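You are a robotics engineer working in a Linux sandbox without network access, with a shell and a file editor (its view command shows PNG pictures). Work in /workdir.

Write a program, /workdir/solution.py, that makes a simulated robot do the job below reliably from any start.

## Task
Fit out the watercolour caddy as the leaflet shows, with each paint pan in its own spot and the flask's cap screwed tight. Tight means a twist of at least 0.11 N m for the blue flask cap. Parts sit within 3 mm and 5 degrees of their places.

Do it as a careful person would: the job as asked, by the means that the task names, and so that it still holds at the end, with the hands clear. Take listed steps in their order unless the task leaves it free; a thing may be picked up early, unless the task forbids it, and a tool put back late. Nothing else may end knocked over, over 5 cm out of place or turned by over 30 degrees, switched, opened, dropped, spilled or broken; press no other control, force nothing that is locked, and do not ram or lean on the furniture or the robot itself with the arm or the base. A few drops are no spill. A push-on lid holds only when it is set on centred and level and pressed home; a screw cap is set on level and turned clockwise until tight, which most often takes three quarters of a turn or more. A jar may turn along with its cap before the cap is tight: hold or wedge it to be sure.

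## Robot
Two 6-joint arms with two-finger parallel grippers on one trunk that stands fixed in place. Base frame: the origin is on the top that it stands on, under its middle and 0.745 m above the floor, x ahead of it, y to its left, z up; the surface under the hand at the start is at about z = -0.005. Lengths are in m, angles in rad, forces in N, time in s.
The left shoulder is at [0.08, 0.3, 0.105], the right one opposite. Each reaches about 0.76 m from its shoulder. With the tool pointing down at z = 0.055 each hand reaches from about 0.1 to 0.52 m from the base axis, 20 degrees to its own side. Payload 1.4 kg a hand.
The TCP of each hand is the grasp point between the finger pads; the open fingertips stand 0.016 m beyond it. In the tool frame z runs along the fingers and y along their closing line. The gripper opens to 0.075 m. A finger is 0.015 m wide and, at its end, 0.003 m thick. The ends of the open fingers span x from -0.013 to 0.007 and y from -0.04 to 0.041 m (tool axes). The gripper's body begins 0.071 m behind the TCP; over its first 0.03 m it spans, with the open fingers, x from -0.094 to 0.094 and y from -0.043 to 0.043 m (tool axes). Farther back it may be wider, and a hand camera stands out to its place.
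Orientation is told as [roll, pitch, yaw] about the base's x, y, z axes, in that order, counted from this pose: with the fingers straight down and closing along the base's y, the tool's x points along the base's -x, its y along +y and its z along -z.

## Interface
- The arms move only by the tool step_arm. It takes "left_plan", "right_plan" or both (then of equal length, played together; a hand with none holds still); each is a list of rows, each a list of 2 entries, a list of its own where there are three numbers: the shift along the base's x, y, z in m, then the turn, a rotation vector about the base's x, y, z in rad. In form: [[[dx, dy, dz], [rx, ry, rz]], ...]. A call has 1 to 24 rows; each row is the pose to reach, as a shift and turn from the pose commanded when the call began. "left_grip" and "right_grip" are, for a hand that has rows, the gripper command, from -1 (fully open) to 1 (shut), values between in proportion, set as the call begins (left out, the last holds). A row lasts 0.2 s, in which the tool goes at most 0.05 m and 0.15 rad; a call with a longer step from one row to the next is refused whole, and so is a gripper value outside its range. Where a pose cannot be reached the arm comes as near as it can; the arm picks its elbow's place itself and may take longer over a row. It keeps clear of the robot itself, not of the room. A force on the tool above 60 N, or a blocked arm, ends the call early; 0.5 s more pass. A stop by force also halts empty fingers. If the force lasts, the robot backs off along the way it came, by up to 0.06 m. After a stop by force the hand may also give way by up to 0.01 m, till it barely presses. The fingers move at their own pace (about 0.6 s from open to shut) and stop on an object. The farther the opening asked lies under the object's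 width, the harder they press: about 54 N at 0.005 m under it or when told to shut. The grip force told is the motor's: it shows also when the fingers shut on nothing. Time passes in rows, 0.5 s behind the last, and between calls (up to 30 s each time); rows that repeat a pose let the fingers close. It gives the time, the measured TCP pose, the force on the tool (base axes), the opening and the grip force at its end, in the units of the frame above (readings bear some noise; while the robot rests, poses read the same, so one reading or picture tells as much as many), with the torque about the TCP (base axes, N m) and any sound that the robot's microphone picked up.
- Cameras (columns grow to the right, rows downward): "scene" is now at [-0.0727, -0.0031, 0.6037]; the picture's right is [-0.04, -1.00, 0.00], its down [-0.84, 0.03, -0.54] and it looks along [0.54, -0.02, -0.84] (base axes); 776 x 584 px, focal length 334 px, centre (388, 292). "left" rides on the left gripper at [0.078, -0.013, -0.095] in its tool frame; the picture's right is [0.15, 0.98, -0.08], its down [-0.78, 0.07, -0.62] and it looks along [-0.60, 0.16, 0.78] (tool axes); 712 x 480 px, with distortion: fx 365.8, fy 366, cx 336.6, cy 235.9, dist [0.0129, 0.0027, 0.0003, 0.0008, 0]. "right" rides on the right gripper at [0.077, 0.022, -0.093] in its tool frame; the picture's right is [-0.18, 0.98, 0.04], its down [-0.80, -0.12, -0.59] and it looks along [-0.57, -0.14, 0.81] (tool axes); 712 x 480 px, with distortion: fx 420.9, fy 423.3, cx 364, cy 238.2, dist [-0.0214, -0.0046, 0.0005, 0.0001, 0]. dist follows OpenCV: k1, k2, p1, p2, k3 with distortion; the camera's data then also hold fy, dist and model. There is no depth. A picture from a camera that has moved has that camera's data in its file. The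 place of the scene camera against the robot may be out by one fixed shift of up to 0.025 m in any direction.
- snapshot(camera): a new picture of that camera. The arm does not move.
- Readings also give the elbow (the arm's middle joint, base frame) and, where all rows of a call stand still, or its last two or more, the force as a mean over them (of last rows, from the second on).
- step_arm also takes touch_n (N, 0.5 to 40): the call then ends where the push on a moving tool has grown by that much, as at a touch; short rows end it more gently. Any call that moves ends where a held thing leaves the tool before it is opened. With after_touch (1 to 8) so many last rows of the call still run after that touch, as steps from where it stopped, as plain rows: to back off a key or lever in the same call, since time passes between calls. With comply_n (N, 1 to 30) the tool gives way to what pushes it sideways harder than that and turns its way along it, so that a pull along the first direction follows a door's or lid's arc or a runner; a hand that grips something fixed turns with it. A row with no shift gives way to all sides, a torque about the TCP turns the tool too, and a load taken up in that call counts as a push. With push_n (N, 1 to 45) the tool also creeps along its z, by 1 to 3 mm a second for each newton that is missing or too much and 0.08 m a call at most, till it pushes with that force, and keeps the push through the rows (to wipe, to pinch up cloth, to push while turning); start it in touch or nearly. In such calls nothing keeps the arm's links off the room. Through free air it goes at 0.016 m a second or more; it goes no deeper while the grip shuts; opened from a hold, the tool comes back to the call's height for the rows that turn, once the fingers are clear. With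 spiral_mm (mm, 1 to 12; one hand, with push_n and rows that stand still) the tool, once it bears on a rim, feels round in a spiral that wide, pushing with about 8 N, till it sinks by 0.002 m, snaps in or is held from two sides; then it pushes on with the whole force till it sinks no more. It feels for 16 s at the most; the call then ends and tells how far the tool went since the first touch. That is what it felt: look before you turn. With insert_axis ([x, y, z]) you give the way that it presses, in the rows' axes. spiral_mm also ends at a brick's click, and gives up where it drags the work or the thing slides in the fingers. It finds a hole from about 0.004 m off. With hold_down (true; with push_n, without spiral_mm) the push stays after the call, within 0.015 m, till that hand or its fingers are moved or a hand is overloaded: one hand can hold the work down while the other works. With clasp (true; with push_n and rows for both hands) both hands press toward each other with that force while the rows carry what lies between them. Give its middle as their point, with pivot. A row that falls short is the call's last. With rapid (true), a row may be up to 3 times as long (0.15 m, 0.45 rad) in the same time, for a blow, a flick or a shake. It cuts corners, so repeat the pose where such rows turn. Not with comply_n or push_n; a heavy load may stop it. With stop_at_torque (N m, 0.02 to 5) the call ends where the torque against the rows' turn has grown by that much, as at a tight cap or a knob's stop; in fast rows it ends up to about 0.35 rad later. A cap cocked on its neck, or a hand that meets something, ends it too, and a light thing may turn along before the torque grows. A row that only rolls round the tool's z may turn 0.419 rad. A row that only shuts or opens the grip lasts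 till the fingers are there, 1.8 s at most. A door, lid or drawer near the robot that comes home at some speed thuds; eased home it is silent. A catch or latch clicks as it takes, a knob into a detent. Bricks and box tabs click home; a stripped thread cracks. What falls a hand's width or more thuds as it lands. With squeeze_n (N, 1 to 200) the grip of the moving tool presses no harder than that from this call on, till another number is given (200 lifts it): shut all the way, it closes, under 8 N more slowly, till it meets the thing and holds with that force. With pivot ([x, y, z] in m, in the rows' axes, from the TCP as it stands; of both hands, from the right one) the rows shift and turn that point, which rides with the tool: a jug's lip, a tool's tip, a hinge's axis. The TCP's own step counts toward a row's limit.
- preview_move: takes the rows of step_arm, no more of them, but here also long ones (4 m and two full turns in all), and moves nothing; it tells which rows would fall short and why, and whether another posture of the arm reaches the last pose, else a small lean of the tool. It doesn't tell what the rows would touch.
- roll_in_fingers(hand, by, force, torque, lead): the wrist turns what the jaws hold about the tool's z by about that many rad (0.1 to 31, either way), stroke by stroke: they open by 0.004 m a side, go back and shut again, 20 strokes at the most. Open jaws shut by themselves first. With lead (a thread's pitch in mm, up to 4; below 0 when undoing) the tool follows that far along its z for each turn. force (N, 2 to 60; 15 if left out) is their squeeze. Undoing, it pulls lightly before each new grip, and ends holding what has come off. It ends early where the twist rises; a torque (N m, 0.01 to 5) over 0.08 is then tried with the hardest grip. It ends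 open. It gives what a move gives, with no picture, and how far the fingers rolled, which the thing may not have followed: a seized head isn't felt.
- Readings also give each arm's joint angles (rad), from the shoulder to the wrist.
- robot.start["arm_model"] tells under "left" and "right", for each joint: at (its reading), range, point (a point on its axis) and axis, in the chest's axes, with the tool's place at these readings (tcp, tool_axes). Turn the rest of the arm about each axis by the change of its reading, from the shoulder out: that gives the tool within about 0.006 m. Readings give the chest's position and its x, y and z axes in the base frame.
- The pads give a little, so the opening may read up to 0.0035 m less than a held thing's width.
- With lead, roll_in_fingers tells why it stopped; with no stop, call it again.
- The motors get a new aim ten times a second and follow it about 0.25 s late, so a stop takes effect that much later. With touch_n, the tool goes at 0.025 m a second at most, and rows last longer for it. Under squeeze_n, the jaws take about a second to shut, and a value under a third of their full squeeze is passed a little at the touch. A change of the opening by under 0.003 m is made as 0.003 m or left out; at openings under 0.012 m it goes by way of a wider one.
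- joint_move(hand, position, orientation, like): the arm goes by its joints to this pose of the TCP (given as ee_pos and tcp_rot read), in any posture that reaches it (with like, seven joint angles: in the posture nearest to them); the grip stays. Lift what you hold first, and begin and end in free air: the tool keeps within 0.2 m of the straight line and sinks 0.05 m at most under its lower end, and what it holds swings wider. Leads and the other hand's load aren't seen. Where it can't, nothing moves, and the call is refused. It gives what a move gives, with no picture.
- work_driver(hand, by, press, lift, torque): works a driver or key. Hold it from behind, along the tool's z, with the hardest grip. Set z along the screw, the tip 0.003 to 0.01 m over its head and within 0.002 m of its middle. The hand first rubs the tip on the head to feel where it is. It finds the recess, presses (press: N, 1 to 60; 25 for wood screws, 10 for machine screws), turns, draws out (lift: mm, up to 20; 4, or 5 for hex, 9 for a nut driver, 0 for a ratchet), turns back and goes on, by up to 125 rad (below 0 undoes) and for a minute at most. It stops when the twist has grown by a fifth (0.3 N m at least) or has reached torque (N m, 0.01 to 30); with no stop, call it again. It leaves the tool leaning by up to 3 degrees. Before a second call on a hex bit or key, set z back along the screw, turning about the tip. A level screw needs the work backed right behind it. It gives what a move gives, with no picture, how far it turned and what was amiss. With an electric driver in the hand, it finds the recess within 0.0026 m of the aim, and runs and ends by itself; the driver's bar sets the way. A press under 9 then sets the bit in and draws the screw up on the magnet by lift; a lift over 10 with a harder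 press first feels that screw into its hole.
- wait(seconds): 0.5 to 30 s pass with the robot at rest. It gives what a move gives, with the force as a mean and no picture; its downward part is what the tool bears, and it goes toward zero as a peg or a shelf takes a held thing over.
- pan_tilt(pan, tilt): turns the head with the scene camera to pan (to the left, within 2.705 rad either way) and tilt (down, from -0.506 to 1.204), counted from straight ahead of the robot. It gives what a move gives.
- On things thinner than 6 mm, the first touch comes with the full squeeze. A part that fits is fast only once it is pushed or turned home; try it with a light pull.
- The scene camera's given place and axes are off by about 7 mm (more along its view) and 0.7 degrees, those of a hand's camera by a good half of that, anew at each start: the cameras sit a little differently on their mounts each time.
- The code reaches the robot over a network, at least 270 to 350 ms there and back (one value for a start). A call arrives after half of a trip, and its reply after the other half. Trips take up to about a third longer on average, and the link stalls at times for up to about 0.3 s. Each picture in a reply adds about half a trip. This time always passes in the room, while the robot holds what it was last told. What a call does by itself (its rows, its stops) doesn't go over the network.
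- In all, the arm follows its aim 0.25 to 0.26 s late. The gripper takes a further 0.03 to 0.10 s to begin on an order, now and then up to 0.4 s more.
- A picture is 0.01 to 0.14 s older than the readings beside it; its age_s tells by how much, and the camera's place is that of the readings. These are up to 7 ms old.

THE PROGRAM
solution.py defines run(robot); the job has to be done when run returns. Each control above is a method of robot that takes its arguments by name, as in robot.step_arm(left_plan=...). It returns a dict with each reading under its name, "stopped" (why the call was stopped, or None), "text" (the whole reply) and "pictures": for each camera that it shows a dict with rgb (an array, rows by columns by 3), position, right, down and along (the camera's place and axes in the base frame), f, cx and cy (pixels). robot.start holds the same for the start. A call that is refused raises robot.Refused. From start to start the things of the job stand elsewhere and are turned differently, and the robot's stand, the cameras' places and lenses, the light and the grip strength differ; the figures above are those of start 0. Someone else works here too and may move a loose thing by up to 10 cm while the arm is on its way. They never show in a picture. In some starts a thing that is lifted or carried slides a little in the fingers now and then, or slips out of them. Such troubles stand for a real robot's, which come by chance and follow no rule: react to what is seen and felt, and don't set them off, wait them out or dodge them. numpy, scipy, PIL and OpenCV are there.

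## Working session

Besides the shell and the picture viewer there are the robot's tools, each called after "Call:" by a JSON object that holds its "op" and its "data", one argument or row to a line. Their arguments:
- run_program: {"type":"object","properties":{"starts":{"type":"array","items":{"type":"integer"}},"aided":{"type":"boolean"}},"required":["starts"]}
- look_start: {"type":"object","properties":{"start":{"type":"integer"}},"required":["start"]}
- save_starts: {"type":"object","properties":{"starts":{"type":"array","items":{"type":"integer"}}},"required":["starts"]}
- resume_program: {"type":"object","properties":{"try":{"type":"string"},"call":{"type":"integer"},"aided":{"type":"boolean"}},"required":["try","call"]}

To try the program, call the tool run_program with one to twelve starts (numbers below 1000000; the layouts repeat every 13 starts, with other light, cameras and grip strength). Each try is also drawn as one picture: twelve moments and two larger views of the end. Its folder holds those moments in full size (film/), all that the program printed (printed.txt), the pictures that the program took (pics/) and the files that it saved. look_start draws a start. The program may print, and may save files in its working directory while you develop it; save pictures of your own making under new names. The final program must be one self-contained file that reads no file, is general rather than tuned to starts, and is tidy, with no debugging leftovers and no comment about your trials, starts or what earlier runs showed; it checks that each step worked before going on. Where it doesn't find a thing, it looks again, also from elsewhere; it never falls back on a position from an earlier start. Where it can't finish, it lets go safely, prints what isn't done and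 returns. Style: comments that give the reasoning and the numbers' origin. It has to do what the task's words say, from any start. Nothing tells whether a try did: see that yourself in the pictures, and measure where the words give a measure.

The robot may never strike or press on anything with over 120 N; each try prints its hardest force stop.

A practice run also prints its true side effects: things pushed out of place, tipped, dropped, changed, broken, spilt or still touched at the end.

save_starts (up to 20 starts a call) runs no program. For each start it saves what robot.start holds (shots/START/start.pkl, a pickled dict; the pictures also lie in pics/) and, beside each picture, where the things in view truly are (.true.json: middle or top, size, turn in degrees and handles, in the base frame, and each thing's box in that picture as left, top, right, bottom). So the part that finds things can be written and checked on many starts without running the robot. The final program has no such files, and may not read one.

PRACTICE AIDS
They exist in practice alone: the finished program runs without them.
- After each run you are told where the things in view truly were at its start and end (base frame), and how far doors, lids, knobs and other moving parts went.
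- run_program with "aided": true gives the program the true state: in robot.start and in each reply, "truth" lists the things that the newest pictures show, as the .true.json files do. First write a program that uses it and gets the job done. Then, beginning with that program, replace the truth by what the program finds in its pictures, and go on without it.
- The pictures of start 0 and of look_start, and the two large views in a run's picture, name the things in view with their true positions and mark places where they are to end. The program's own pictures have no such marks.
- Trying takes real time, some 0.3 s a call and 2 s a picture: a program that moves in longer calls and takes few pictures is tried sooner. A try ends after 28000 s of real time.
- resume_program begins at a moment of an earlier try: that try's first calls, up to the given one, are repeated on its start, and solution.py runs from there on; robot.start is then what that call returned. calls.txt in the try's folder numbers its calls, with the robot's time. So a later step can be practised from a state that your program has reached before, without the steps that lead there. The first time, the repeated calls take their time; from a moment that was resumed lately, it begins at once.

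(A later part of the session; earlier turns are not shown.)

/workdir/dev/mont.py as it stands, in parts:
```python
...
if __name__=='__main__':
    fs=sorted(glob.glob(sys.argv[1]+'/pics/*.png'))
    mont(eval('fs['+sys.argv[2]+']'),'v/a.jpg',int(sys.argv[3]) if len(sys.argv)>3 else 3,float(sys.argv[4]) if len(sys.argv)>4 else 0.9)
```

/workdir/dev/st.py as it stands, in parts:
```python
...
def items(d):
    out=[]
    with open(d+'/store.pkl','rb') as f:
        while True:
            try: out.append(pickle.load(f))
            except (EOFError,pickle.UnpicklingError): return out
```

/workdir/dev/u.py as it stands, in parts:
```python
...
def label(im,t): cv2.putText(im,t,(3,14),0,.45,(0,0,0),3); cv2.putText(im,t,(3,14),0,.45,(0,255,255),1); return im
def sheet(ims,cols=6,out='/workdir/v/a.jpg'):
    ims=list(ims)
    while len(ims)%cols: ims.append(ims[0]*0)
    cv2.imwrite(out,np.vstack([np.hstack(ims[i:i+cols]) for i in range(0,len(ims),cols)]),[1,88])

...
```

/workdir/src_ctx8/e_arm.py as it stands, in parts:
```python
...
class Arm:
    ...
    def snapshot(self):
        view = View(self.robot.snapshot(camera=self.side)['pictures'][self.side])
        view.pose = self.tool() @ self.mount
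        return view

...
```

Call:
{"op": "run_program", "data": {
  "starts": [85]
}}

```text
start 85: the program ran to its end; ended at 1737 s after 793 calls; force stops 0; side effects: none; picture: runs/033_start85/film.png
truly, at the start (base frame, m): walnut watercolour caddy middle [0.281, 0.116, 0.019], turned -93.0 degrees; black pan rack middle [0.424, 0.081, 0.011], turned -92.0 degrees; black pan rack middle [0.416, -0.253, 0.011], turned 82.0 degrees; yellow paint pan middle [0.311, -0.158, 0.011], turned -12.0 degrees; orange paint pan middle [0.303, 0.308, 0.011], turned -143.0 degrees; red paint pan middle [0.251, 0.32, 0.011], turned 73.0 degrees; pink paint pan middle [0.364, 0.348, 0.011], turned -164.0 degrees; purple paint pan middle [0.288, -0.235, 0.011], turned -2.0 degrees; blue paint pan middle [0.247, -0.166, 0.011], turned 46.0 degrees; teal paint pan middle [0.224, -0.235, 0.011], turned 36.0 degrees; green paint pan middle [0.323, 0.378, 0.011], turned -108.0 degrees; beige paint pan middle [0.352, -0.243, 0.011], turned -163.0 degrees; brown paint pan middle [0.353, -0.165, 0.011], turned -122.0 degrees; grey paint pan middle [0.263, 0.354, 0.011], turned 88.0 degrees; black paint pan middle [0.369, 0.285, 0.011], turned 60.0 degrees; square water flask middle [0.338, -0.291, 0.033], turned -8.0 degrees
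truly, at the end (base frame, m): walnut watercolour caddy middle [0.282, 0.117, 0.019], turned -93.0 degrees; black pan rack middle [0.352, 0.156, 0.024], turned -93.0 degrees; black pan rack middle [0.298, 0.159, 0.024], turned 87.0 degrees; yellow paint pan middle [0.355, 0.216, 0.033], turned 87.0 degrees; orange paint pan middle [0.354, 0.192, 0.033], turned 87.0 degrees; red paint pan middle [0.352, 0.168, 0.033], turned 87.0 degrees; pink paint pan middle [0.351, 0.143, 0.033], turned 87.0 degrees; purple paint pan middle [0.35, 0.12, 0.033], turned -93.0 degrees; blue paint pan middle [0.349, 0.095, 0.033], turned -93.0 degrees; teal paint pan middle [0.301, 0.219, 0.033], turned 87.0 degrees; green paint pan middle [0.3, 0.195, 0.033], turned 87.0 degrees; beige paint pan middle [0.299, 0.17, 0.033], turned 87.0 degrees; brown paint pan middle [0.298, 0.146, 0.033], turned -93.0 degrees; grey paint pan middle [0.297, 0.122, 0.033], turned -93.0 degrees; black paint pan middle [0.295, 0.098, 0.033], turned -93.0 degrees; square water flask middle [0.339, 0.025, 0.039], turned -4.0 degrees
While fitting the orange pan: from close by, that is not the orange pan.
The cap is tight at 0.35 N m.
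The caddy is fitted out.
```

View /workdir/runs/033_start85/film.png

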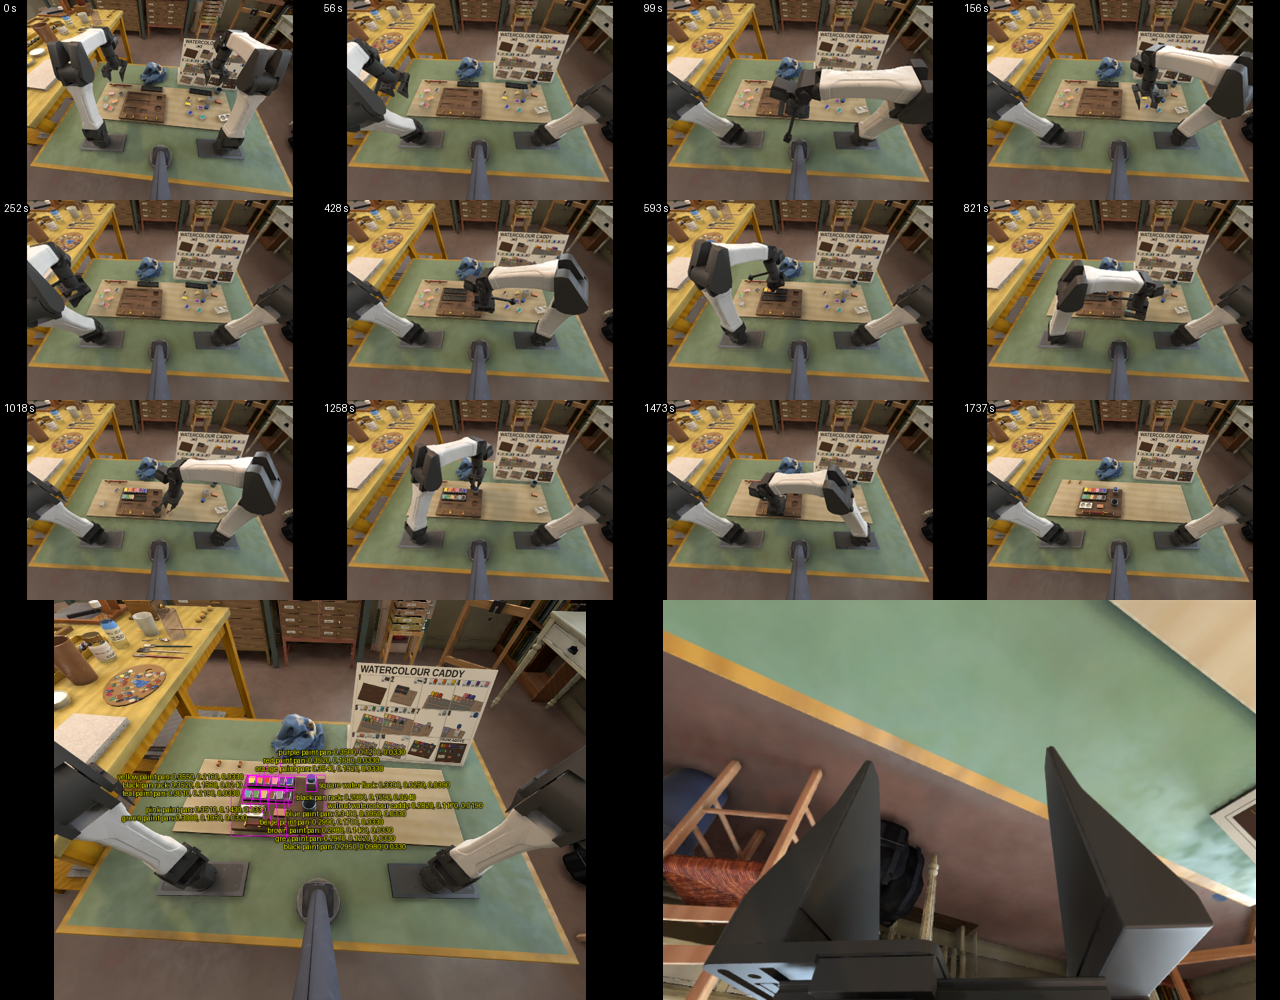

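```bash
cd /workdir; cp solution.py final_v1.py; ls runs/033_start85 runs/033_start85/film; ls runs/033_start85/pics | tail -30 | tr '\n' ' '; ls runs/033_start85/pics | wc -l; cat runs/033_start85/pics/$(ls runs/033_start85/pics | grep json | tail -1) | head -c 900
```

```text
runs/033_start85:
calls.txt
film
film.png
pics
printed.txt
solution.py

runs/033_start85/film:
00_0s.png
01_56s.png
02_99s.png
03_156s.png
04_252s.png
05_428s.png
06_593s.png
07_821s.png
08_1018s.png
09_1258s.png
10_1473s.png
11_1737s.png
795_right.json 795_right.png 804_right.json 804_right.png 808_left.json 808_left.png 817_left.json 817_left.png 819_left.json 819_left.png 828_left.json 828_left.png 830_left.json 830_left.png 832_left.json 832_left.png 834_left.json 834_left.png 836_left.json 836_left.png 838_left.json 838_left.png 840_left.json 840_left.png 842_left.json 842_left.png 847_right.json 847_right.png 849_right.json 849_right.png 334
{"position": [0.321, -0.1078, 0.1899], "right": [-0.9856, 0.1577, 0.0601], "down": [0.1271, 0.4591, 0.8792], "along": [0.111, 0.8743, -0.4726], "f": 380.3, "cx": 359.9, "cy": 242.9, "fy": 380.0, "dist": [0.0087, -0.0038, -0.0009, 0.0003, 0], "model": "radial", "age_s": 0.109}
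```

```bash
cd /workdir/dev; cat > fin.py <<'EOF'
import cv2,glob,numpy as np,sys,os
# last hand pictures of each try -> v/a.jpg ; usage: fin.py RUN [count] [scale]
n=int(sys.argv[2]) if len(sys.argv)>2 else 9; k=float(sys.argv[3]) if len(sys.argv)>3 else .7
ims=[]
for d in sorted(glob.glob('/workdir/runs/'+sys.argv[1]+'*')):
    fs=sorted(glob.glob(d+'/pics/*.png'),key=lambda f:int(os.path.basename(f).split('_')[0]))[-n:]
    for f in fs:
        im=cv2.resize(cv2.imread(f),(int(712*k),int(480*k)),interpolation=cv2.INTER_AREA); cv2.putText(im,d[-3:]+' '+os.path.basename(f)[:-4],(3,14),0,.5,(0,255,255),1); ims.append(im)
c=3
while len(ims)%c: ims.append(ims[0]*0)
cv2.imwrite('/workdir/v/a.jpg',np.vstack([np.hstack(ims[i:i+c]) for i in range(0,len(ims),c)]),[1,90])
EOF
python3 fin.py 033
```

```text
(no output)
```

View /workdir/v/a.jpg

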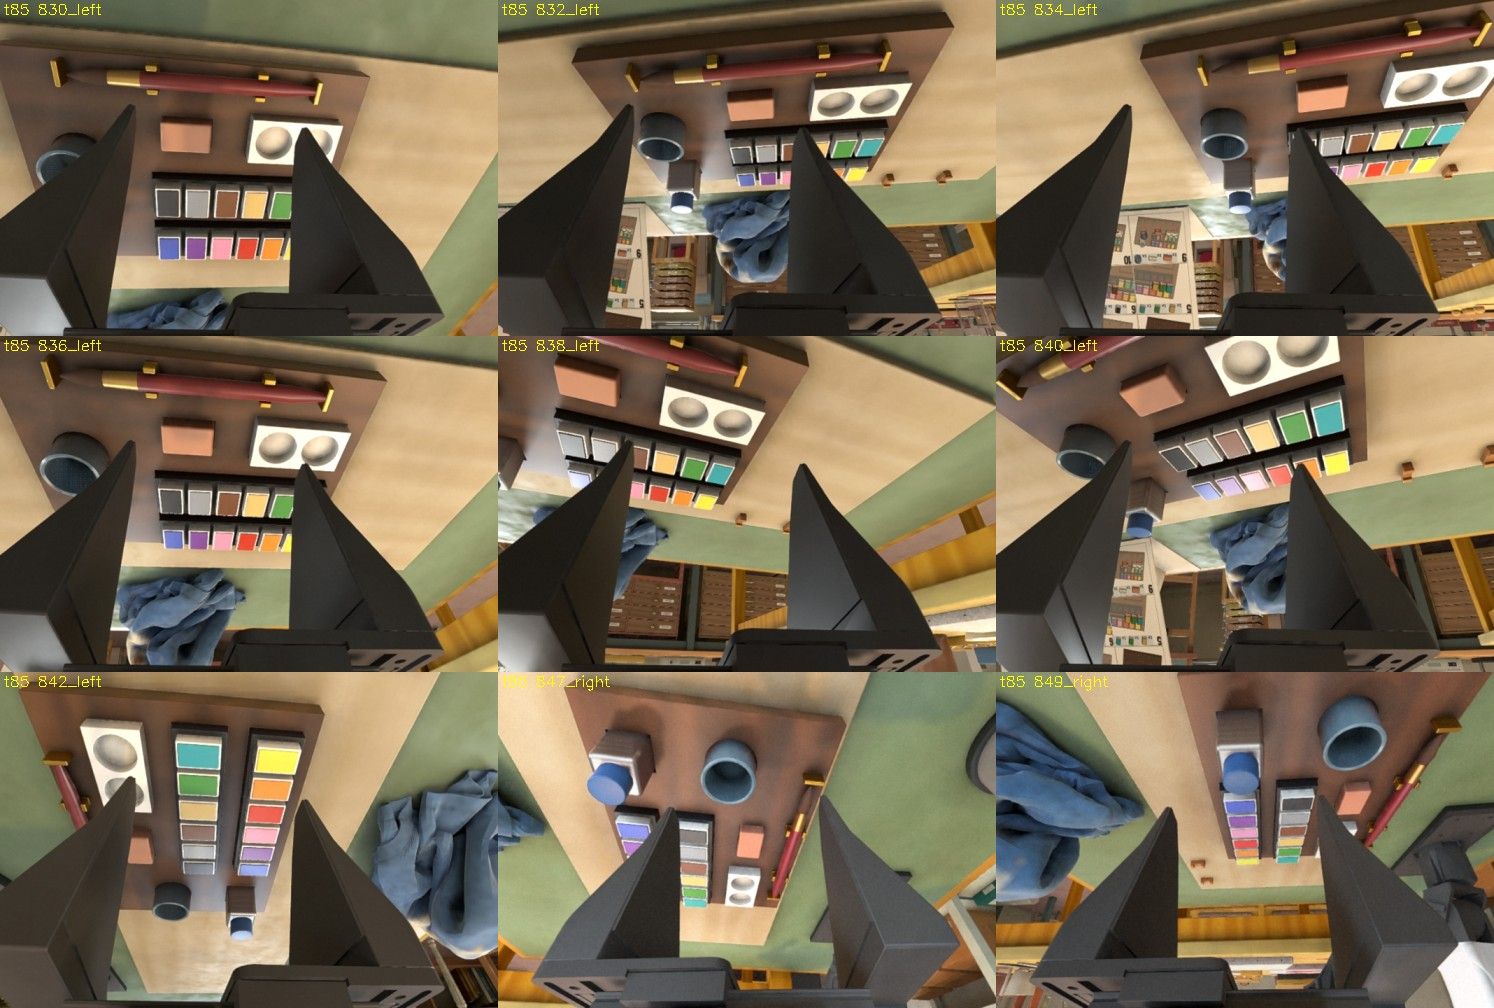

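```bash
cd /workdir; grep -h "tight at" runs/*/printed.txt | awk '{print $6}' | sort | uniq -c | tr '\n' ' '; grep -l -i crack runs/*/notes.txt; grep -h "TEXT heard" runs/*/notes.txt | cut -d' ' -f2- | sort | uniq -c
```

```text
      5 0.21       2 0.22       1 0.23       1 0.24       1 0.25       2 0.27       1 0.30       2 0.31       1 0.34       1 0.35       1 0.37       1 0.49       2 TEXT heard: thud
```

Call:
{"op": "run_program", "data": {
  "starts": [86,87,88,89,90,91]
}}

```text
start 86: the program ran to its end; ended at 1738 s after 801 calls; force stops 0; side effects: none; picture: runs/034_start86/film.png
truly, at the start (base frame, m): walnut watercolour caddy middle [0.265, 0.118, 0.022], turned -94.0 degrees; black pan rack middle [0.414, 0.104, 0.014], turned -100.0 degrees; black pan rack middle [0.377, -0.257, 0.014], turned 91.0 degrees; yellow paint pan middle [0.38, 0.3, 0.014], turned 61.0 degrees; orange paint pan middle [0.269, -0.221, 0.014], turned -124.0 degrees; red paint pan middle [0.259, 0.289, 0.014], turned 88.0 degrees; pink paint pan middle [0.32, 0.369, 0.014], turned 35.0 degrees; purple paint pan middle [0.212, -0.156, 0.014], turned -165.0 degrees; blue paint pan middle [0.284, -0.159, 0.014], turned 145.0 degrees; teal paint pan middle [0.324, -0.244, 0.014], turned -92.0 degrees; green paint pan middle [0.289, 0.331, 0.014], turned 104.0 degrees; beige paint pan middle [0.33, -0.165, 0.014], turned -35.0 degrees; brown paint pan middle [0.226, 0.393, 0.014], turned 159.0 degrees; grey paint pan middle [0.219, -0.213, 0.014], turned -36.0 degrees; black paint pan middle [0.387, 0.362, 0.014], turned -140.0 degrees; square water flask middle [0.315, -0.318, 0.036], turned -99.0 degrees
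truly, at the end (base frame, m): walnut watercolour caddy middle [0.266, 0.119, 0.022], turned -94.0 degrees; black pan rack middle [0.336, 0.157, 0.027], turned 86.0 degrees; black pan rack middle [0.283, 0.161, 0.027], turned -94.0 degrees; yellow paint pan middle [0.341, 0.217, 0.036], turned 86.0 degrees; orange paint pan middle [0.339, 0.193, 0.036], turned -94.0 degrees; red paint pan middle [0.337, 0.169, 0.036], turned 86.0 degrees; pink paint pan middle [0.335, 0.145, 0.036], turned -94.0 degrees; purple paint pan middle [0.334, 0.12, 0.036], turned 86.0 degrees; blue paint pan middle [0.332, 0.096, 0.036], turned 86.0 degrees; teal paint pan middle [0.287, 0.221, 0.036], turned -94.0 degrees; green paint pan middle [0.285, 0.197, 0.036], turned 86.0 degrees; beige paint pan middle [0.284, 0.172, 0.036], turned -94.0 degrees; brown paint pan middle [0.282, 0.148, 0.036], turned 86.0 degrees; grey paint pan middle [0.28, 0.124, 0.036], turned 86.0 degrees; black paint pan middle [0.279, 0.1, 0.036], turned 87.0 degrees; square water flask middle [0.322, 0.026, 0.043], turned -95.0 degrees
The cap is tight at 0.21 N m.
The caddy is fitted out.

start 87: the program ran to its end; ended at 1763 s after 803 calls; force stops 0; side effects: none; picture: runs/034_start87/film.png
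truly, at the start (base frame, m): walnut watercolour caddy middle [0.266, 0.175, 0.023], turned -83.0 degrees; black pan rack middle [0.414, 0.175, 0.014], turned 98.0 degrees; black pan rack middle [0.441, -0.157, 0.014], turned 91.0 degrees; yellow paint pan middle [0.296, 0.433, 0.014], turned -18.0 degrees; orange paint pan middle [0.267, -0.117, 0.014], turned -130.0 degrees; red paint pan middle [0.27, 0.369, 0.014], turned 148.0 degrees; pink paint pan middle [0.33, -0.159, 0.014], turned 171.0 degrees; purple paint pan middle [0.39, -0.074, 0.014], turned 100.0 degrees; teal paint pan middle [0.206, 0.373, 0.014], turned -152.0 degrees; beige paint pan middle [0.33, -0.115, 0.014], turned -69.0 degrees; brown paint pan middle [0.333, 0.387, 0.014], turned -161.0 degrees; grey paint pan middle [0.388, -0.139, 0.014], turned -97.0 degrees; black paint pan middle [0.288, -0.157, 0.014], turned 119.0 degrees; square water flask middle [0.379, -0.229, 0.037], turned 85.0 degrees; small rinsing cup middle [0.473, -0.271, 0.025], turned 169.0 degrees; twin mixing dish middle [0.295, -0.319, 0.015], turned 18.0 degrees
truly, at the end (base frame, m): walnut watercolour caddy middle [0.266, 0.176, 0.023], turned -83.0 degrees; black pan rack middle [0.329, 0.227, 0.027], turned 97.0 degrees; black pan rack middle [0.275, 0.22, 0.027], turned 97.0 degrees; yellow paint pan middle [0.322, 0.287, 0.037], turned 97.0 degrees; orange paint pan middle [0.325, 0.263, 0.037], turned 97.0 degrees; red paint pan middle [0.328, 0.239, 0.037], turned 97.0 degrees; pink paint pan middle [0.33, 0.214, 0.037], turned 97.0 degrees; purple paint pan middle [0.333, 0.19, 0.037], turned -83.0 degrees; blue paint pan middle [0.336, 0.166, 0.037], turned 97.0 degrees; teal paint pan middle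 [0.268, 0.281, 0.037], turned 97.0 degrees; green paint pan middle [0.271, 0.256, 0.037], turned 97.0 degrees; beige paint pan middle [0.274, 0.232, 0.037], turned 97.0 degrees; brown paint pan middle [0.277, 0.207, 0.037], turned 97.0 degrees; grey paint pan middle [0.28, 0.183, 0.037], turned 97.0 degrees; black paint pan middle [0.282, 0.159, 0.037], turned -83.0 degrees; square water flask middle [0.339, 0.094, 0.044], turned -84.0 degrees
The cap is tight at 0.23 N m.
The caddy is fitted out.

start 88: the program ran to its end; ended at 3193 s after 1437 calls; force stops 0; side effects: none; picture: runs/034_start88/film.png
truly, at the start (base frame, m): walnut watercolour caddy middle [0.275, 0.174, 0.02], turned -86.0 degrees; black pan rack middle [0.425, 0.176, 0.01], turned 94.0 degrees; black pan rack middle [0.448, -0.163, 0.01], turned -86.0 degrees; yellow paint pan middle [0.206, 0.356, 0.01], turned 58.0 degrees; red paint pan middle [0.27, -0.098, 0.01], turned -93.0 degrees; pink paint pan middle [0.341, 0.409, 0.01], turned 122.0 degrees; purple paint pan middle [0.288, 0.358, 0.01], turned 70.0 degrees; blue paint pan middle [0.389, -0.169, 0.01], turned 128.0 degrees; teal paint pan middle [0.32, -0.118, 0.01], turned -175.0 degrees; green paint pan middle [0.328, -0.167, 0.01], turned -92.0 degrees; beige paint pan middle [0.375, -0.114, 0.01], turned 69.0 degrees; brown paint pan middle [0.265, -0.155, 0.01], turned -128.0 degrees; grey paint pan middle [0.361, 0.365, 0.01], turned 63.0 degrees; square water flask middle [0.369, -0.253, 0.036], turned 74.0 degrees; small rinsing cup middle [0.461, -0.285, 0.022], turned -55.0 degrees; twin mixing dish middle [0.269, -0.301, 0.011], turned 7.0 degrees
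truly, at the end (base frame, m): walnut watercolour caddy middle [0.276, 0.174, 0.02], turned -86.0 degrees; black pan rack middle [0.35, 0.228, 0.025], turned 94.0 degrees; black pan rack middle [0.289, 0.224, 0.025], turned -86.0 degrees; yellow paint pan middle [0.345, 0.298, 0.036], turned 94.0 degrees; orange paint pan middle [0.347, 0.27, 0.036], turned -85.0 degrees; red paint pan middle [0.349, 0.243, 0.036], turned -86.0 degrees; pink paint pan middle [0.351, 0.214, 0.036], turned 94.0 degrees; purple paint pan middle [0.353, 0.187, 0.036], turned -86.0 degrees; blue paint pan middle [0.355, 0.159, 0.036], turned 94.0 degrees; teal paint pan middle [0.284, 0.294, 0.036], turned 94.0 degrees; green paint pan middle [0.286, 0.266, 0.036], turned -86.0 degrees; beige paint pan middle [0.288, 0.238, 0.036], turned 94.0 degrees; brown paint pan middle [0.289, 0.21, 0.036], turned -86.0 degrees; grey paint pan middle [0.292, 0.182, 0.036], turned -86.0 degrees; black paint pan middle [0.294, 0.154, 0.036], turned -86.0 degrees; square water flask middle [0.354, 0.077, 0.043], turned -176.0 degrees
While fitting the cap: the fingers did not close on the cap.
While fitting the cap: the cap is not to be seen.
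While fitting the cap: the cap is not where it was.
While fitting the cap: the cap is not to be seen.
While fitting the cap: the cap is not to be seen.
Giving up: fitting the cap did not succeed.
Not done: cap, eraser, dish, cup, brush

start 89: the program ran to its end; ended at 1551 s after 681 calls; force stops 0; side effects: none; picture: runs/034_start89/film.png
truly, at the start (base frame, m): walnut watercolour caddy middle [0.287, 0.103, 0.018], turned -96.0 degrees; black pan rack middle [0.434, 0.098, 0.009], turned 77.0 degrees; black pan rack middle [0.378, -0.248, 0.009], turned 85.0 degrees; yellow paint pan middle [0.27, 0.368, 0.009], turned -161.0 degrees; orange paint pan middle [0.266, -0.223, 0.009], turned 168.0 degrees; red paint pan middle [0.218, -0.169, 0.009], turned -93.0 degrees; pink paint pan middle [0.324, 0.381, 0.009], turned -135.0 degrees; purple paint pan middle [0.208, -0.225, 0.009], turned 58.0 degrees; blue paint pan middle [0.409, 0.286, 0.009], turned -122.0 degrees; teal paint pan middle [0.316, -0.173, 0.009], turned -113.0 degrees; green paint pan middle [0.269, 0.289, 0.009], turned 53.0 degrees; beige paint pan middle [0.311, -0.216, 0.009], turned 132.0 degrees; brown paint pan middle [0.35, 0.281, 0.009], turned 137.0 degrees; grey paint pan middle [0.274, -0.166, 0.009], turned 3.0 degrees; black paint pan middle [0.401, 0.385, 0.009], turned -65.0 degrees; square water flask middle [0.32, -0.29, 0.032], turned -103.0 degrees
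truly, at the end (base frame, m): walnut watercolour caddy middle [0.288, 0.104, 0.018], turned -96.0 degrees; black pan rack middle [0.362, 0.14, 0.023], turned -96.0 degrees; black pan rack middle [0.307, 0.146, 0.023], turned -96.0 degrees; yellow paint pan middle [0.368, 0.202, 0.032], turned -96.0 degrees; orange paint pan middle [0.366, 0.177, 0.032], turned -96.0 degrees; red paint pan middle [0.363, 0.152, 0.032], turned -96.0 degrees; pink paint pan middle [0.36, 0.128, 0.032], turned 84.0 degrees; purple paint pan middle [0.358, 0.102, 0.032], turned -96.0 degrees; blue paint pan middle [0.355, 0.078, 0.032], turned 84.0 degrees; teal paint pan middle [0.329, -0.466, -0.002], turned -78.0 degrees; green paint pan middle [0.269, 0.289, 0.009], turned 53.0 degrees; beige paint pan middle [0.311, -0.216, 0.009], turned 132.0 degrees; brown paint pan middle [0.35, 0.281, 0.009], turned 137.0 degrees; grey paint pan middle [0.274, -0.166, 0.009], turned 3.0 degrees; black paint pan middle [0.402, 0.385, 0.009], turned -65.0 degrees; square water flask middle [0.32, -0.29, 0.032], turned -103.0 degrees
While fitting the near rack: the right arm was stopped: stopped in row 5 (right hand): the held thing left the tool; the commanded pose is now the measured one.
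While fitting the teal pan: the teal pan is not where it was.
While fitting the teal pan: the teal pan is not to be seen.
While fitting the teal pan: the teal pan is not where it was.
While fitting the teal pan: the fingers did not close on the teal pan.
While fitting the teal pan: the teal pan is not where it was.
Giving up: fitting the teal pan did not succeed.
Not done: teal pan, green pan, beige pan, brown pan, grey pan, black pan, flask, cap, eraser, dish, cup, brush

start 90: the program ran to its end; ended at 1867 s after 852 calls; force stops 0; side effects: none; picture: runs/034_start90/film.png
truly, at the start (base frame, m): walnut watercolour caddy middle [0.256, 0.143, 0.026], turned -91.0 degrees; black pan rack middle [0.396, 0.165, 0.017], turned 86.0 degrees; black pan rack middle [0.396, -0.24, 0.017], turned 81.0 degrees; orange paint pan middle [0.344, -0.146, 0.017], turned -96.0 degrees; red paint pan middle [0.356, 0.331, 0.017], turned 135.0 degrees; pink paint pan middle [0.294, -0.2, 0.017], turned 172.0 degrees; purple paint pan middle [0.256, 0.406, 0.017], turned -5.0 degrees; blue paint pan middle [0.297, 0.329, 0.017], turned -111.0 degrees; teal paint pan middle [0.336, 0.403, 0.017], turned -104.0 degrees; green paint pan middle [0.236, 0.346, 0.017], turned -143.0 degrees; beige paint pan middle [0.347, -0.194, 0.017], turned -135.0 degrees; brown paint pan middle [0.214, -0.185, 0.017], turned 163.0 degrees; grey paint pan middle [0.277, -0.15, 0.017], turned 48.0 degrees; black paint pan middle [0.223, -0.14, 0.017], turned -54.0 degrees; square water flask middle [0.324, -0.263, 0.041], turned -40.0 degrees; small rinsing cup middle [0.41, -0.358, 0.028], turned 81.0 degrees
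truly, at the end (base frame, m): walnut watercolour caddy middle [0.256, 0.144, 0.026], turned -91.0 degrees; black pan rack middle [0.328, 0.186, 0.031], turned 89.0 degrees; black pan rack middle [0.271, 0.188, 0.031], turned 89.0 degrees; yellow paint pan middle [0.329, 0.25, 0.041], turned 89.0 degrees; orange paint pan middle [0.329, 0.224, 0.041], turned 89.0 degrees; red paint pan middle [0.328, 0.199, 0.041], turned 89.0 degrees; pink paint pan middle [0.327, 0.174, 0.041], turned 89.0 degrees; purple paint pan middle [0.327, 0.148, 0.041], turned -91.0 degrees; blue paint pan middle [0.326, 0.123, 0.041], turned 89.0 degrees; teal paint pan middle [0.273, 0.251, 0.041], turned 89.0 degrees; green paint pan middle [0.272, 0.225, 0.041], turned 89.0 degrees; beige paint pan middle [0.272, 0.2, 0.041], turned 89.0 degrees; brown paint pan middle [0.271, 0.175, 0.041], turned 89.0 degrees; grey paint pan middle [0.271, 0.15, 0.041], turned -91.0 degrees; black paint pan middle [0.27, 0.124, 0.041], turned -91.0 degrees; square water flask middle [0.319, 0.05, 0.048], turned 88.0 degrees
While fitting the far rack: the left arm was stopped: stopped in row 6 (left hand): the held thing left the tool; the commanded pose is now the measured one.
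The cap is tight at 0.22 N m.
While fitting the brush: the brush does not sit in its place.
The caddy is fitted out.

start 91: the program ran to its end; ended at 2282 s after 1043 calls; force stops 0; side effects: none; picture: runs/034_start91/film.png
truly, at the start (base frame, m): walnut watercolour caddy middle [0.305, 0.12, 0.024], turned -97.0 degrees; black pan rack middle [0.453, 0.102, 0.015], turned 83.0 degrees; black pan rack middle [0.409, -0.26, 0.015], turned 83.0 degrees; yellow paint pan middle [0.245, -0.165, 0.015], turned -11.0 degrees; orange paint pan middle [0.41, 0.376, 0.015], turned 71.0 degrees; red paint pan middle [0.336, 0.383, 0.015], turned 143.0 degrees; pink paint pan middle [0.347, -0.268, 0.015], turned -104.0 degrees; purple paint pan middle [0.299, -0.222, 0.015], turned 65.0 degrees; blue paint pan middle [0.289, 0.304, 0.015], turned -61.0 degrees; teal paint pan middle [0.355, 0.334, 0.015], turned 69.0 degrees; green paint pan middle [0.301, -0.181, 0.015], turned -101.0 degrees; beige paint pan middle [0.284, 0.4, 0.015], turned -34.0 degrees; brown paint pan middle [0.407, 0.331, 0.015], turned -109.0 degrees; grey paint pan middle [0.245, -0.22, 0.015], turned -29.0 degrees; black paint pan middle [0.365, -0.184, 0.015], turned 65.0 degrees; square water flask middle [0.337, -0.334, 0.04], turned -154.0 degrees
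truly, at the end (base frame, m): walnut watercolour caddy middle [0.305, 0.12, 0.024], turned -97.0 degrees; black pan rack middle [0.385, 0.158, 0.029], turned 83.0 degrees; black pan rack middle [0.327, 0.165, 0.029], turned -97.0 degrees; yellow paint pan middle [0.393, 0.224, 0.04], turned -97.0 degrees; orange paint pan middle [0.39, 0.198, 0.04], turned -97.0 degrees; red paint pan middle [0.387, 0.171, 0.04], turned 83.0 degrees; pink paint pan middle [0.384, 0.144, 0.04], turned -97.0 degrees; purple paint pan middle [0.38, 0.117, 0.04], turned 83.0 degrees; blue paint pan middle [0.377, 0.091, 0.04], turned 83.0 degrees; teal paint pan middle [0.335, 0.231, 0.04], turned 83.0 degrees; green paint pan middle [0.332, 0.204, 0.04], turned 83.0 degrees; beige paint pan middle [0.328, 0.178, 0.04], turned -97.0 degrees; brown paint pan middle [0.325, 0.152, 0.04], turned 83.0 degrees; grey paint pan middle [0.322, 0.125, 0.04], turned 83.0 degrees; black paint pan middle [0.319, 0.098, 0.04], turned 84.0 degrees; square water flask middle [0.361, 0.015, 0.047], turned -8.0 degrees
While measuring the caddy: the caddy was moved meanwhile.
While measuring the caddy: the caddy was moved meanwhile.
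While measuring the caddy: the caddy was moved meanwhile.
While measuring the caddy: the caddy was moved meanwhile.
The cap is tight at 0.32 N m.
The caddy is fitted out.
```

```bash
cd /workdir/dev; cat > pic.py <<'EOF'
import cv2,glob,numpy as np,sys,os
# pic.py RUNDIR from to [scale] [cols] [step]
d='/workdir/runs/'+sys.argv[1]; a,b=int(sys.argv[2]),int(sys.argv[3]); k=float(sys.argv[4]) if len(sys.argv)>4 else .4; c=int(sys.argv[5]) if len(sys.argv)>5 else 5; st=int(sys.argv[6]) if len(sys.argv)>6 else 1
num=lambda f:int(os.path.basename(f).split('_')[0])
ims=[]
for f in [f for f in sorted(glob.glob(d+'/pics/*.png'),key=num) if a<=num(f)<=b][::st]:
    im=cv2.resize(cv2.imread(f),(int(712*k),int(480*k)),interpolation=cv2.INTER_AREA); cv2.putText(im,os.path.basename(f)[:-4],(3,14),0,.5,(0,0,0),3); cv2.putText(im,os.path.basename(f)[:-4],(3,14),0,.5,(0,255,255),1); ims.append(im)
while len(ims)%c: ims.append(ims[0]*0)
cv2.imwrite('/workdir/v/a.jpg',np.vstack([np.hstack(ims[i:i+c]) for i in range(0,len(ims),c)]),[1,90])
EOF
ls ../runs/034_start89/pics | grep png | sort -n | sed 's/.png//;s/_left/l/;s/_right/r/' | tr '\n' ' '; python3 pic.py 034_start89 360 440 .42 5
```

```text
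000l 000r 000_scene 005_scene 008l 010l 013l 015l 018l 020l 023l 025l 028l 030l 037r 040r 042r 045r 047r 050r 052r 055r 057r 060r 064_scene 067r 069r 072r 074r 077r 079r 082r 084r 086r 089r 091r 094r 096r 099r 101r 105r 107r 110r 115l 117l 119l 122l 124l 126l 129l 131l 133l 136l 138l 140l 144l 147l 150l 157l 161l 171l 177r 191r 193r 195r 197r 199r 202r 205r 212r 220l 228l 230l 241l 243l 250l 253l 262l 266r 272r 281l 287l 290l 302l 304l 313l 317l 326l 329l 339l 341l 354l 358r 366r 376l 382l 384l 395l 398l 407l 409l 419l 423r 432r 441l 446l 452r 454r 456r 458r 463r 465r 467r 469r 471r 474r 476r 478r 480r 482r 484r 486r 488r 490r 492r 494r 496r 498r 501r 503r 505r 508l 510l 512l 514l 516l 518l 520l 522l 524l 527l 529l 531l 533l 535l 537l 541r 546r 548r 550r 552r 554r 556r 558r 560r 562r 564r 566r 568r 571r 573r 575r 577r 579r 581r 583r 585r 587r 589r 591r 594r 596r 601l 603l 605l 607l 609l 611l 613l 615l 617l 619l 621l 623l 626l 628l 631l 633l 635l 638r 647r 650r 652r 654r 657r 659r 661r 663r 665r 667r 669r 671r 673r 675r 677r 679r 681r 683r 686r 688r 690r 692r 695r 697r 699r 702l 704l 706l 708l 710l 712l 714l 716l 718l 721l 723l 725l 727l 729l 731l 733l 736r 
```

View /workdir/v/a.jpg

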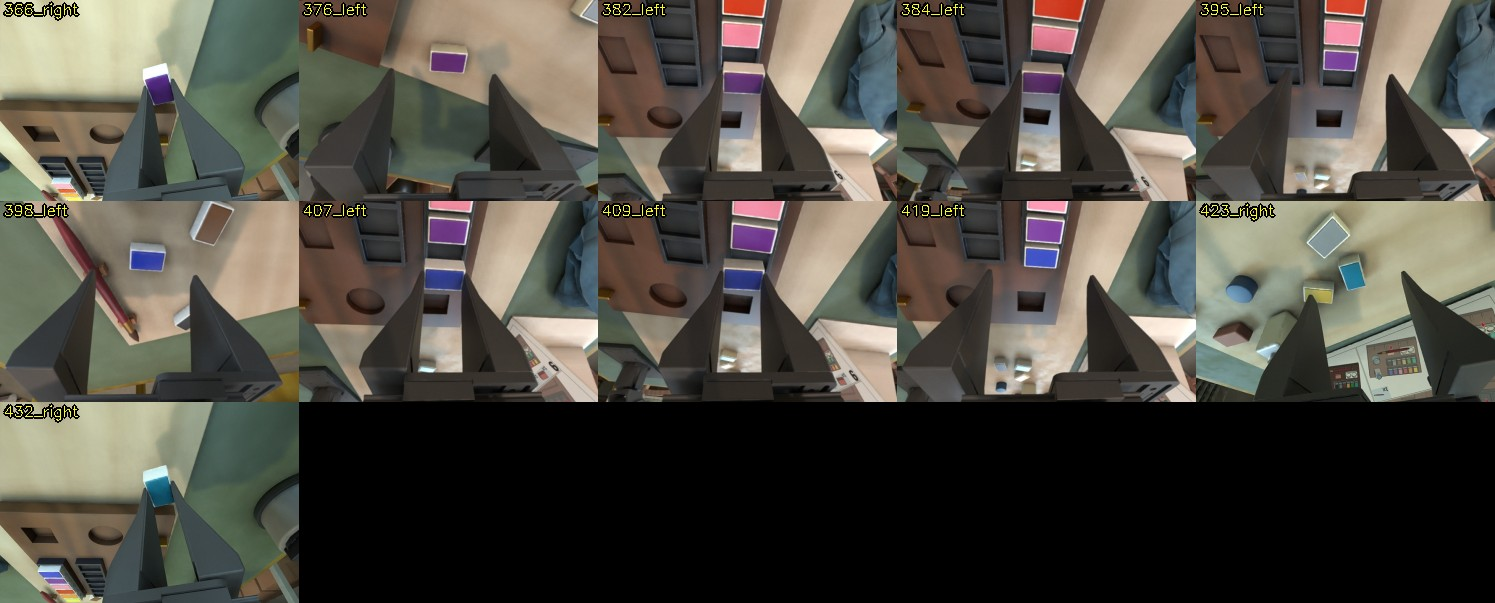

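```bash
cd /workdir/dev; cat > pic2.py <<'EOF'
import cv2,glob,numpy as np,sys,os
# pic2.py RUNDIR scale cols n n n...
d='/workdir/runs/'+sys.argv[1]; k=float(sys.argv[2]); c=int(sys.argv[3])
ims=[]
for n in sys.argv[4:]:
  for f in glob.glob(d+'/pics/%03d_*.png'%int(n)):
    im=cv2.resize(cv2.imread(f),(int(712*k),int(480*k)),interpolation=cv2.INTER_AREA); cv2.putText(im,os.path.basename(f)[:-4],(3,14),0,.5,(0,0,0),3); cv2.putText(im,os.path.basename(f)[:-4],(3,14),0,.5,(0,255,255),1); ims.append(im)
while len(ims)%c: ims.append(ims[0]*0)
cv2.imwrite('/workdir/v/a.jpg',np.vstack([np.hstack(ims[i:i+c]) for i in range(0,len(ims),c)]),[1,90])
EOF
python3 pic2.py 034_start89 .52 4 441 446 452 454 456 458 541 638 647 650 736
```

```text
(no output)
```

View /workdir/v/a.jpg

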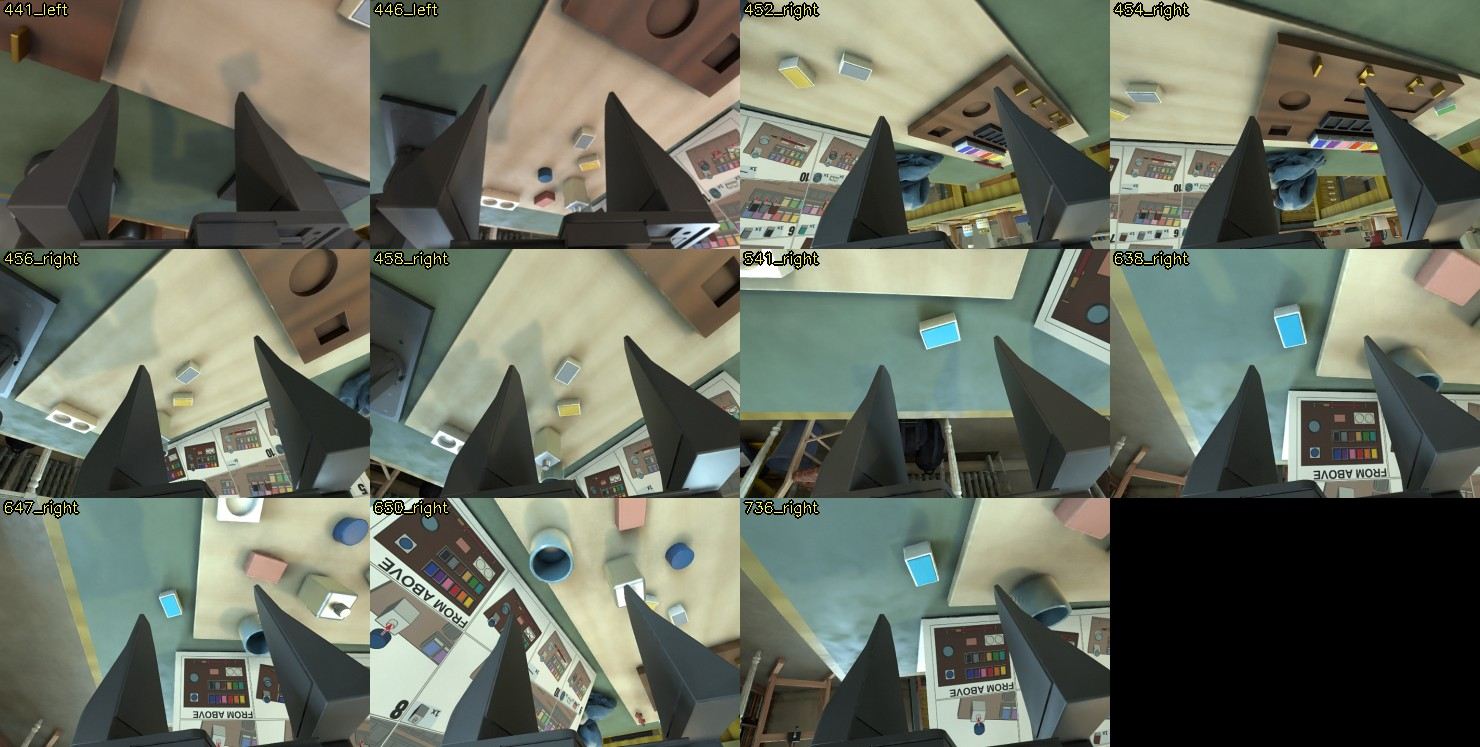

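```bash
cd /workdir/dev; cat > cmap.py <<'EOF'
import glob,sys,os
d='/workdir/runs/'+sys.argv[1]
num=lambda f:int(os.path.basename(f).split('_')[0])
P=[num(f) for f in sorted(glob.glob(d+'/pics/*.png'),key=num) if num(f)>0]
L=[l.split() for l in open(d+'/calls.txt') if l[0].isdigit()]
S=[int(l[0]) for l in L if l[3]=='snapshot']
m=dict(zip(P,S)); a,b=m[int(sys.argv[2])],m[int(sys.argv[3])]; r={v:k for k,v in m.items()}
print('; '.join(' '.join(l[:2]+[l[3][:4]]+([f'pic{r[int(l[0])]}'] if int(l[0]) in r else [])) for l in L if a<=int(l[0])<=b))
EOF
python3 cmap.py 034_start89 423 441; python3 cmap.py 034_start89 358 376; head -3 ../runs/034_start89/calls.txt
```

```text
376 814.0 snap pic423; 377 816.1 step; 378 817.5 step; 379 819.1 step; 380 820.2 step; 381 822.0 step; 382 825.9 step; 383 829.5 step; 384 829.8 snap pic432; 385 832.3 step; 386 833.3 step; 387 834.5 step; 388 836.8 step; 389 841.2 step; 390 845.0 step; 391 849.8 step; 392 854.7 step; 393 855.0 snap pic441
314 683.9 snap pic358; 315 686.0 step; 316 687.4 step; 317 689.0 step; 318 690.0 step; 319 691.7 step; 320 695.7 step; 321 699.5 step; 322 699.9 snap pic366; 323 702.3 step; 324 703.3 step; 325 704.5 step; 326 706.8 step; 327 711.0 step; 328 714.8 step; 329 719.6 step; 330 724.5 step; 331 724.8 snap pic376
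1 3.9 s step_arm
2 8.0 s step_arm
3 9.4 s pan_tilt
```

```bash
cd /workdir; cat > solution.py <<'EOF'
def run(robot):
    s = robot.start
    print(s['text'][:900])
    for cam in ('right', 'scene'):
        r = robot.snapshot(camera=cam)
        print([t for t in r.get('truth', []) if 'teal' in t['name']])
EOF
```

```text
(no output)
```

Call:
{"op": "resume_program", "data": {
  "try": "034_start89",
  "call": 388,
  "aided": true
}}

```text
start 89: the program ran to its end; ended at 838 s after 2 calls; force stops 0; side effects: wj paints teal is still touched; picture: runs/035_start89/film.png
truly, at the start (base frame, m): walnut watercolour caddy middle [0.287, 0.103, 0.018], turned -96.0 degrees; black pan rack middle [0.434, 0.098, 0.009], turned 77.0 degrees; black pan rack middle [0.378, -0.248, 0.009], turned 85.0 degrees; yellow paint pan middle [0.27, 0.368, 0.009], turned -161.0 degrees; orange paint pan middle [0.266, -0.223, 0.009], turned 168.0 degrees; red paint pan middle [0.218, -0.169, 0.009], turned -93.0 degrees; pink paint pan middle [0.324, 0.381, 0.009], turned -135.0 degrees; purple paint pan middle [0.208, -0.225, 0.009], turned 58.0 degrees; blue paint pan middle [0.409, 0.286, 0.009], turned -122.0 degrees; teal paint pan middle [0.316, -0.173, 0.009], turned -113.0 degrees; green paint pan middle [0.269, 0.289, 0.009], turned 53.0 degrees; beige paint pan middle [0.311, -0.216, 0.009], turned 132.0 degrees; brown paint pan middle [0.35, 0.281, 0.009], turned 137.0 degrees; grey paint pan middle [0.274, -0.166, 0.009], turned 3.0 degrees; black paint pan middle [0.401, 0.385, 0.009], turned -65.0 degrees; square water flask middle [0.32, -0.29, 0.032], turned -103.0 degrees
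truly, at the end (base frame, m): walnut watercolour caddy middle [0.288, 0.104, 0.018], turned -96.0 degrees; black pan rack middle [0.362, 0.14, 0.023], turned -96.0 degrees; black pan rack middle [0.307, 0.146, 0.023], turned -96.0 degrees; yellow paint pan middle [0.368, 0.202, 0.032], turned -96.0 degrees; orange paint pan middle [0.366, 0.177, 0.032], turned -96.0 degrees; red paint pan middle [0.363, 0.152, 0.032], turned -96.0 degrees; pink paint pan middle [0.36, 0.128, 0.032], turned 84.0 degrees; purple paint pan middle [0.358, 0.102, 0.032], turned -96.0 degrees; blue paint pan middle [0.355, 0.078, 0.032], turned 84.0 degrees; teal paint pan middle [0.19, -0.073, 0.045], turned 16.0 degrees; green paint pan middle [0.269, 0.289, 0.009], turned 53.0 degrees; brown paint pan middle [0.35, 0.281, 0.009], turned 137.0 degrees; grey paint pan middle [0.274, -0.166, 0.009], turned 3.0 degrees; black paint pan middle [0.402, 0.385, 0.009], turned -65.0 degrees; square water flask middle [0.32, -0.29, 0.032], turned -103.0 degrees; twin mixing dish middle [0.201, -0.383, 0.01], turned -7.0 degrees
time_s: 836.8
left_ee_pos: [0.1721, 0.4926, 0.1314]
left_tcp_rot: [-0.004, -0.004, 1.049]
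left_wrist_force: [0.2, 0.9, 0.7]
left_moment: [-0.01, 0.0, -0.02]
left_opening: 0.0749
left_grasp_force: 0.1
left_joint angles: [-1.047, -0.023, 0.0, 1.824, 1.339, 1.567, 0.002]
left_elbow: [0.0671, 0.3121, 0.3691]
right_ee_pos: [0.1939, -0.0742, 0.0646]
right_tcp_rot: [0.049, 0.0, 1.831]
right_wrist_force: [-0.4, -0.9, -1.1]
right_moment: [0.05, 0.03, 0.02]
right_opening: 0.0285
right_grasp_force: 0.1
right_joint angles: [1.121, 0.143, 0.0, 1.915, 1.115, 1.532, -0.71]
right_elbow: [0.085, -0.2482, 0.3658]
right joints allow a turn about the tool's z of: [2.967, -1.222]
chest position: [-0.0, 0.0, 0.1051]
chest axes: [[1.0, 0.0, 0.0], [0.0, 1.0, 0.0], [0.0, 0.0, 1.0]]
head pan, tilt: [0.0, 1.0]
[{'name': 'teal paint pan', 'centre': [0.19, -0.073, 0.045], 'size': [0.02, 0.031, 0.015], 'yaw': 16.0, 'tilt': 4, 'foot_top_z': [0.037, 0.054]}]
[{'name': 'teal paint pan', 'centre': [0.19, -0.073, 0.045], 'size': [0.02, 0.031, 0.015], 'yaw': 16.0, 'tilt': 4, 'foot_top_z': [0.037, 0.054]}]
```

```bash
cd /workdir; cp final_v1.py solution.py; ls runs/035_start89/pics; python3 - <<'EOF'
import cv2,glob,numpy as np
a=cv2.imread(sorted(glob.glob('/workdir/runs/035_start89/pics/*right.png'))[-1]); b=cv2.imread('/workdir/runs/034_start89/pics/432_right.png'); c=cv2.imread('/workdir/runs/034_start89/pics/366_right.png')
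cv2.imwrite('/workdir/v/a.jpg',np.hstack([cv2.resize(i[130:330,290:460],None,fx=2.8,fy=2.8,interpolation=cv2.INTER_CUBIC) for i in (c,b,a)]))
EOF
```

```text
438_right.json
438_right.png
439_scene.json
439_scene.png
```

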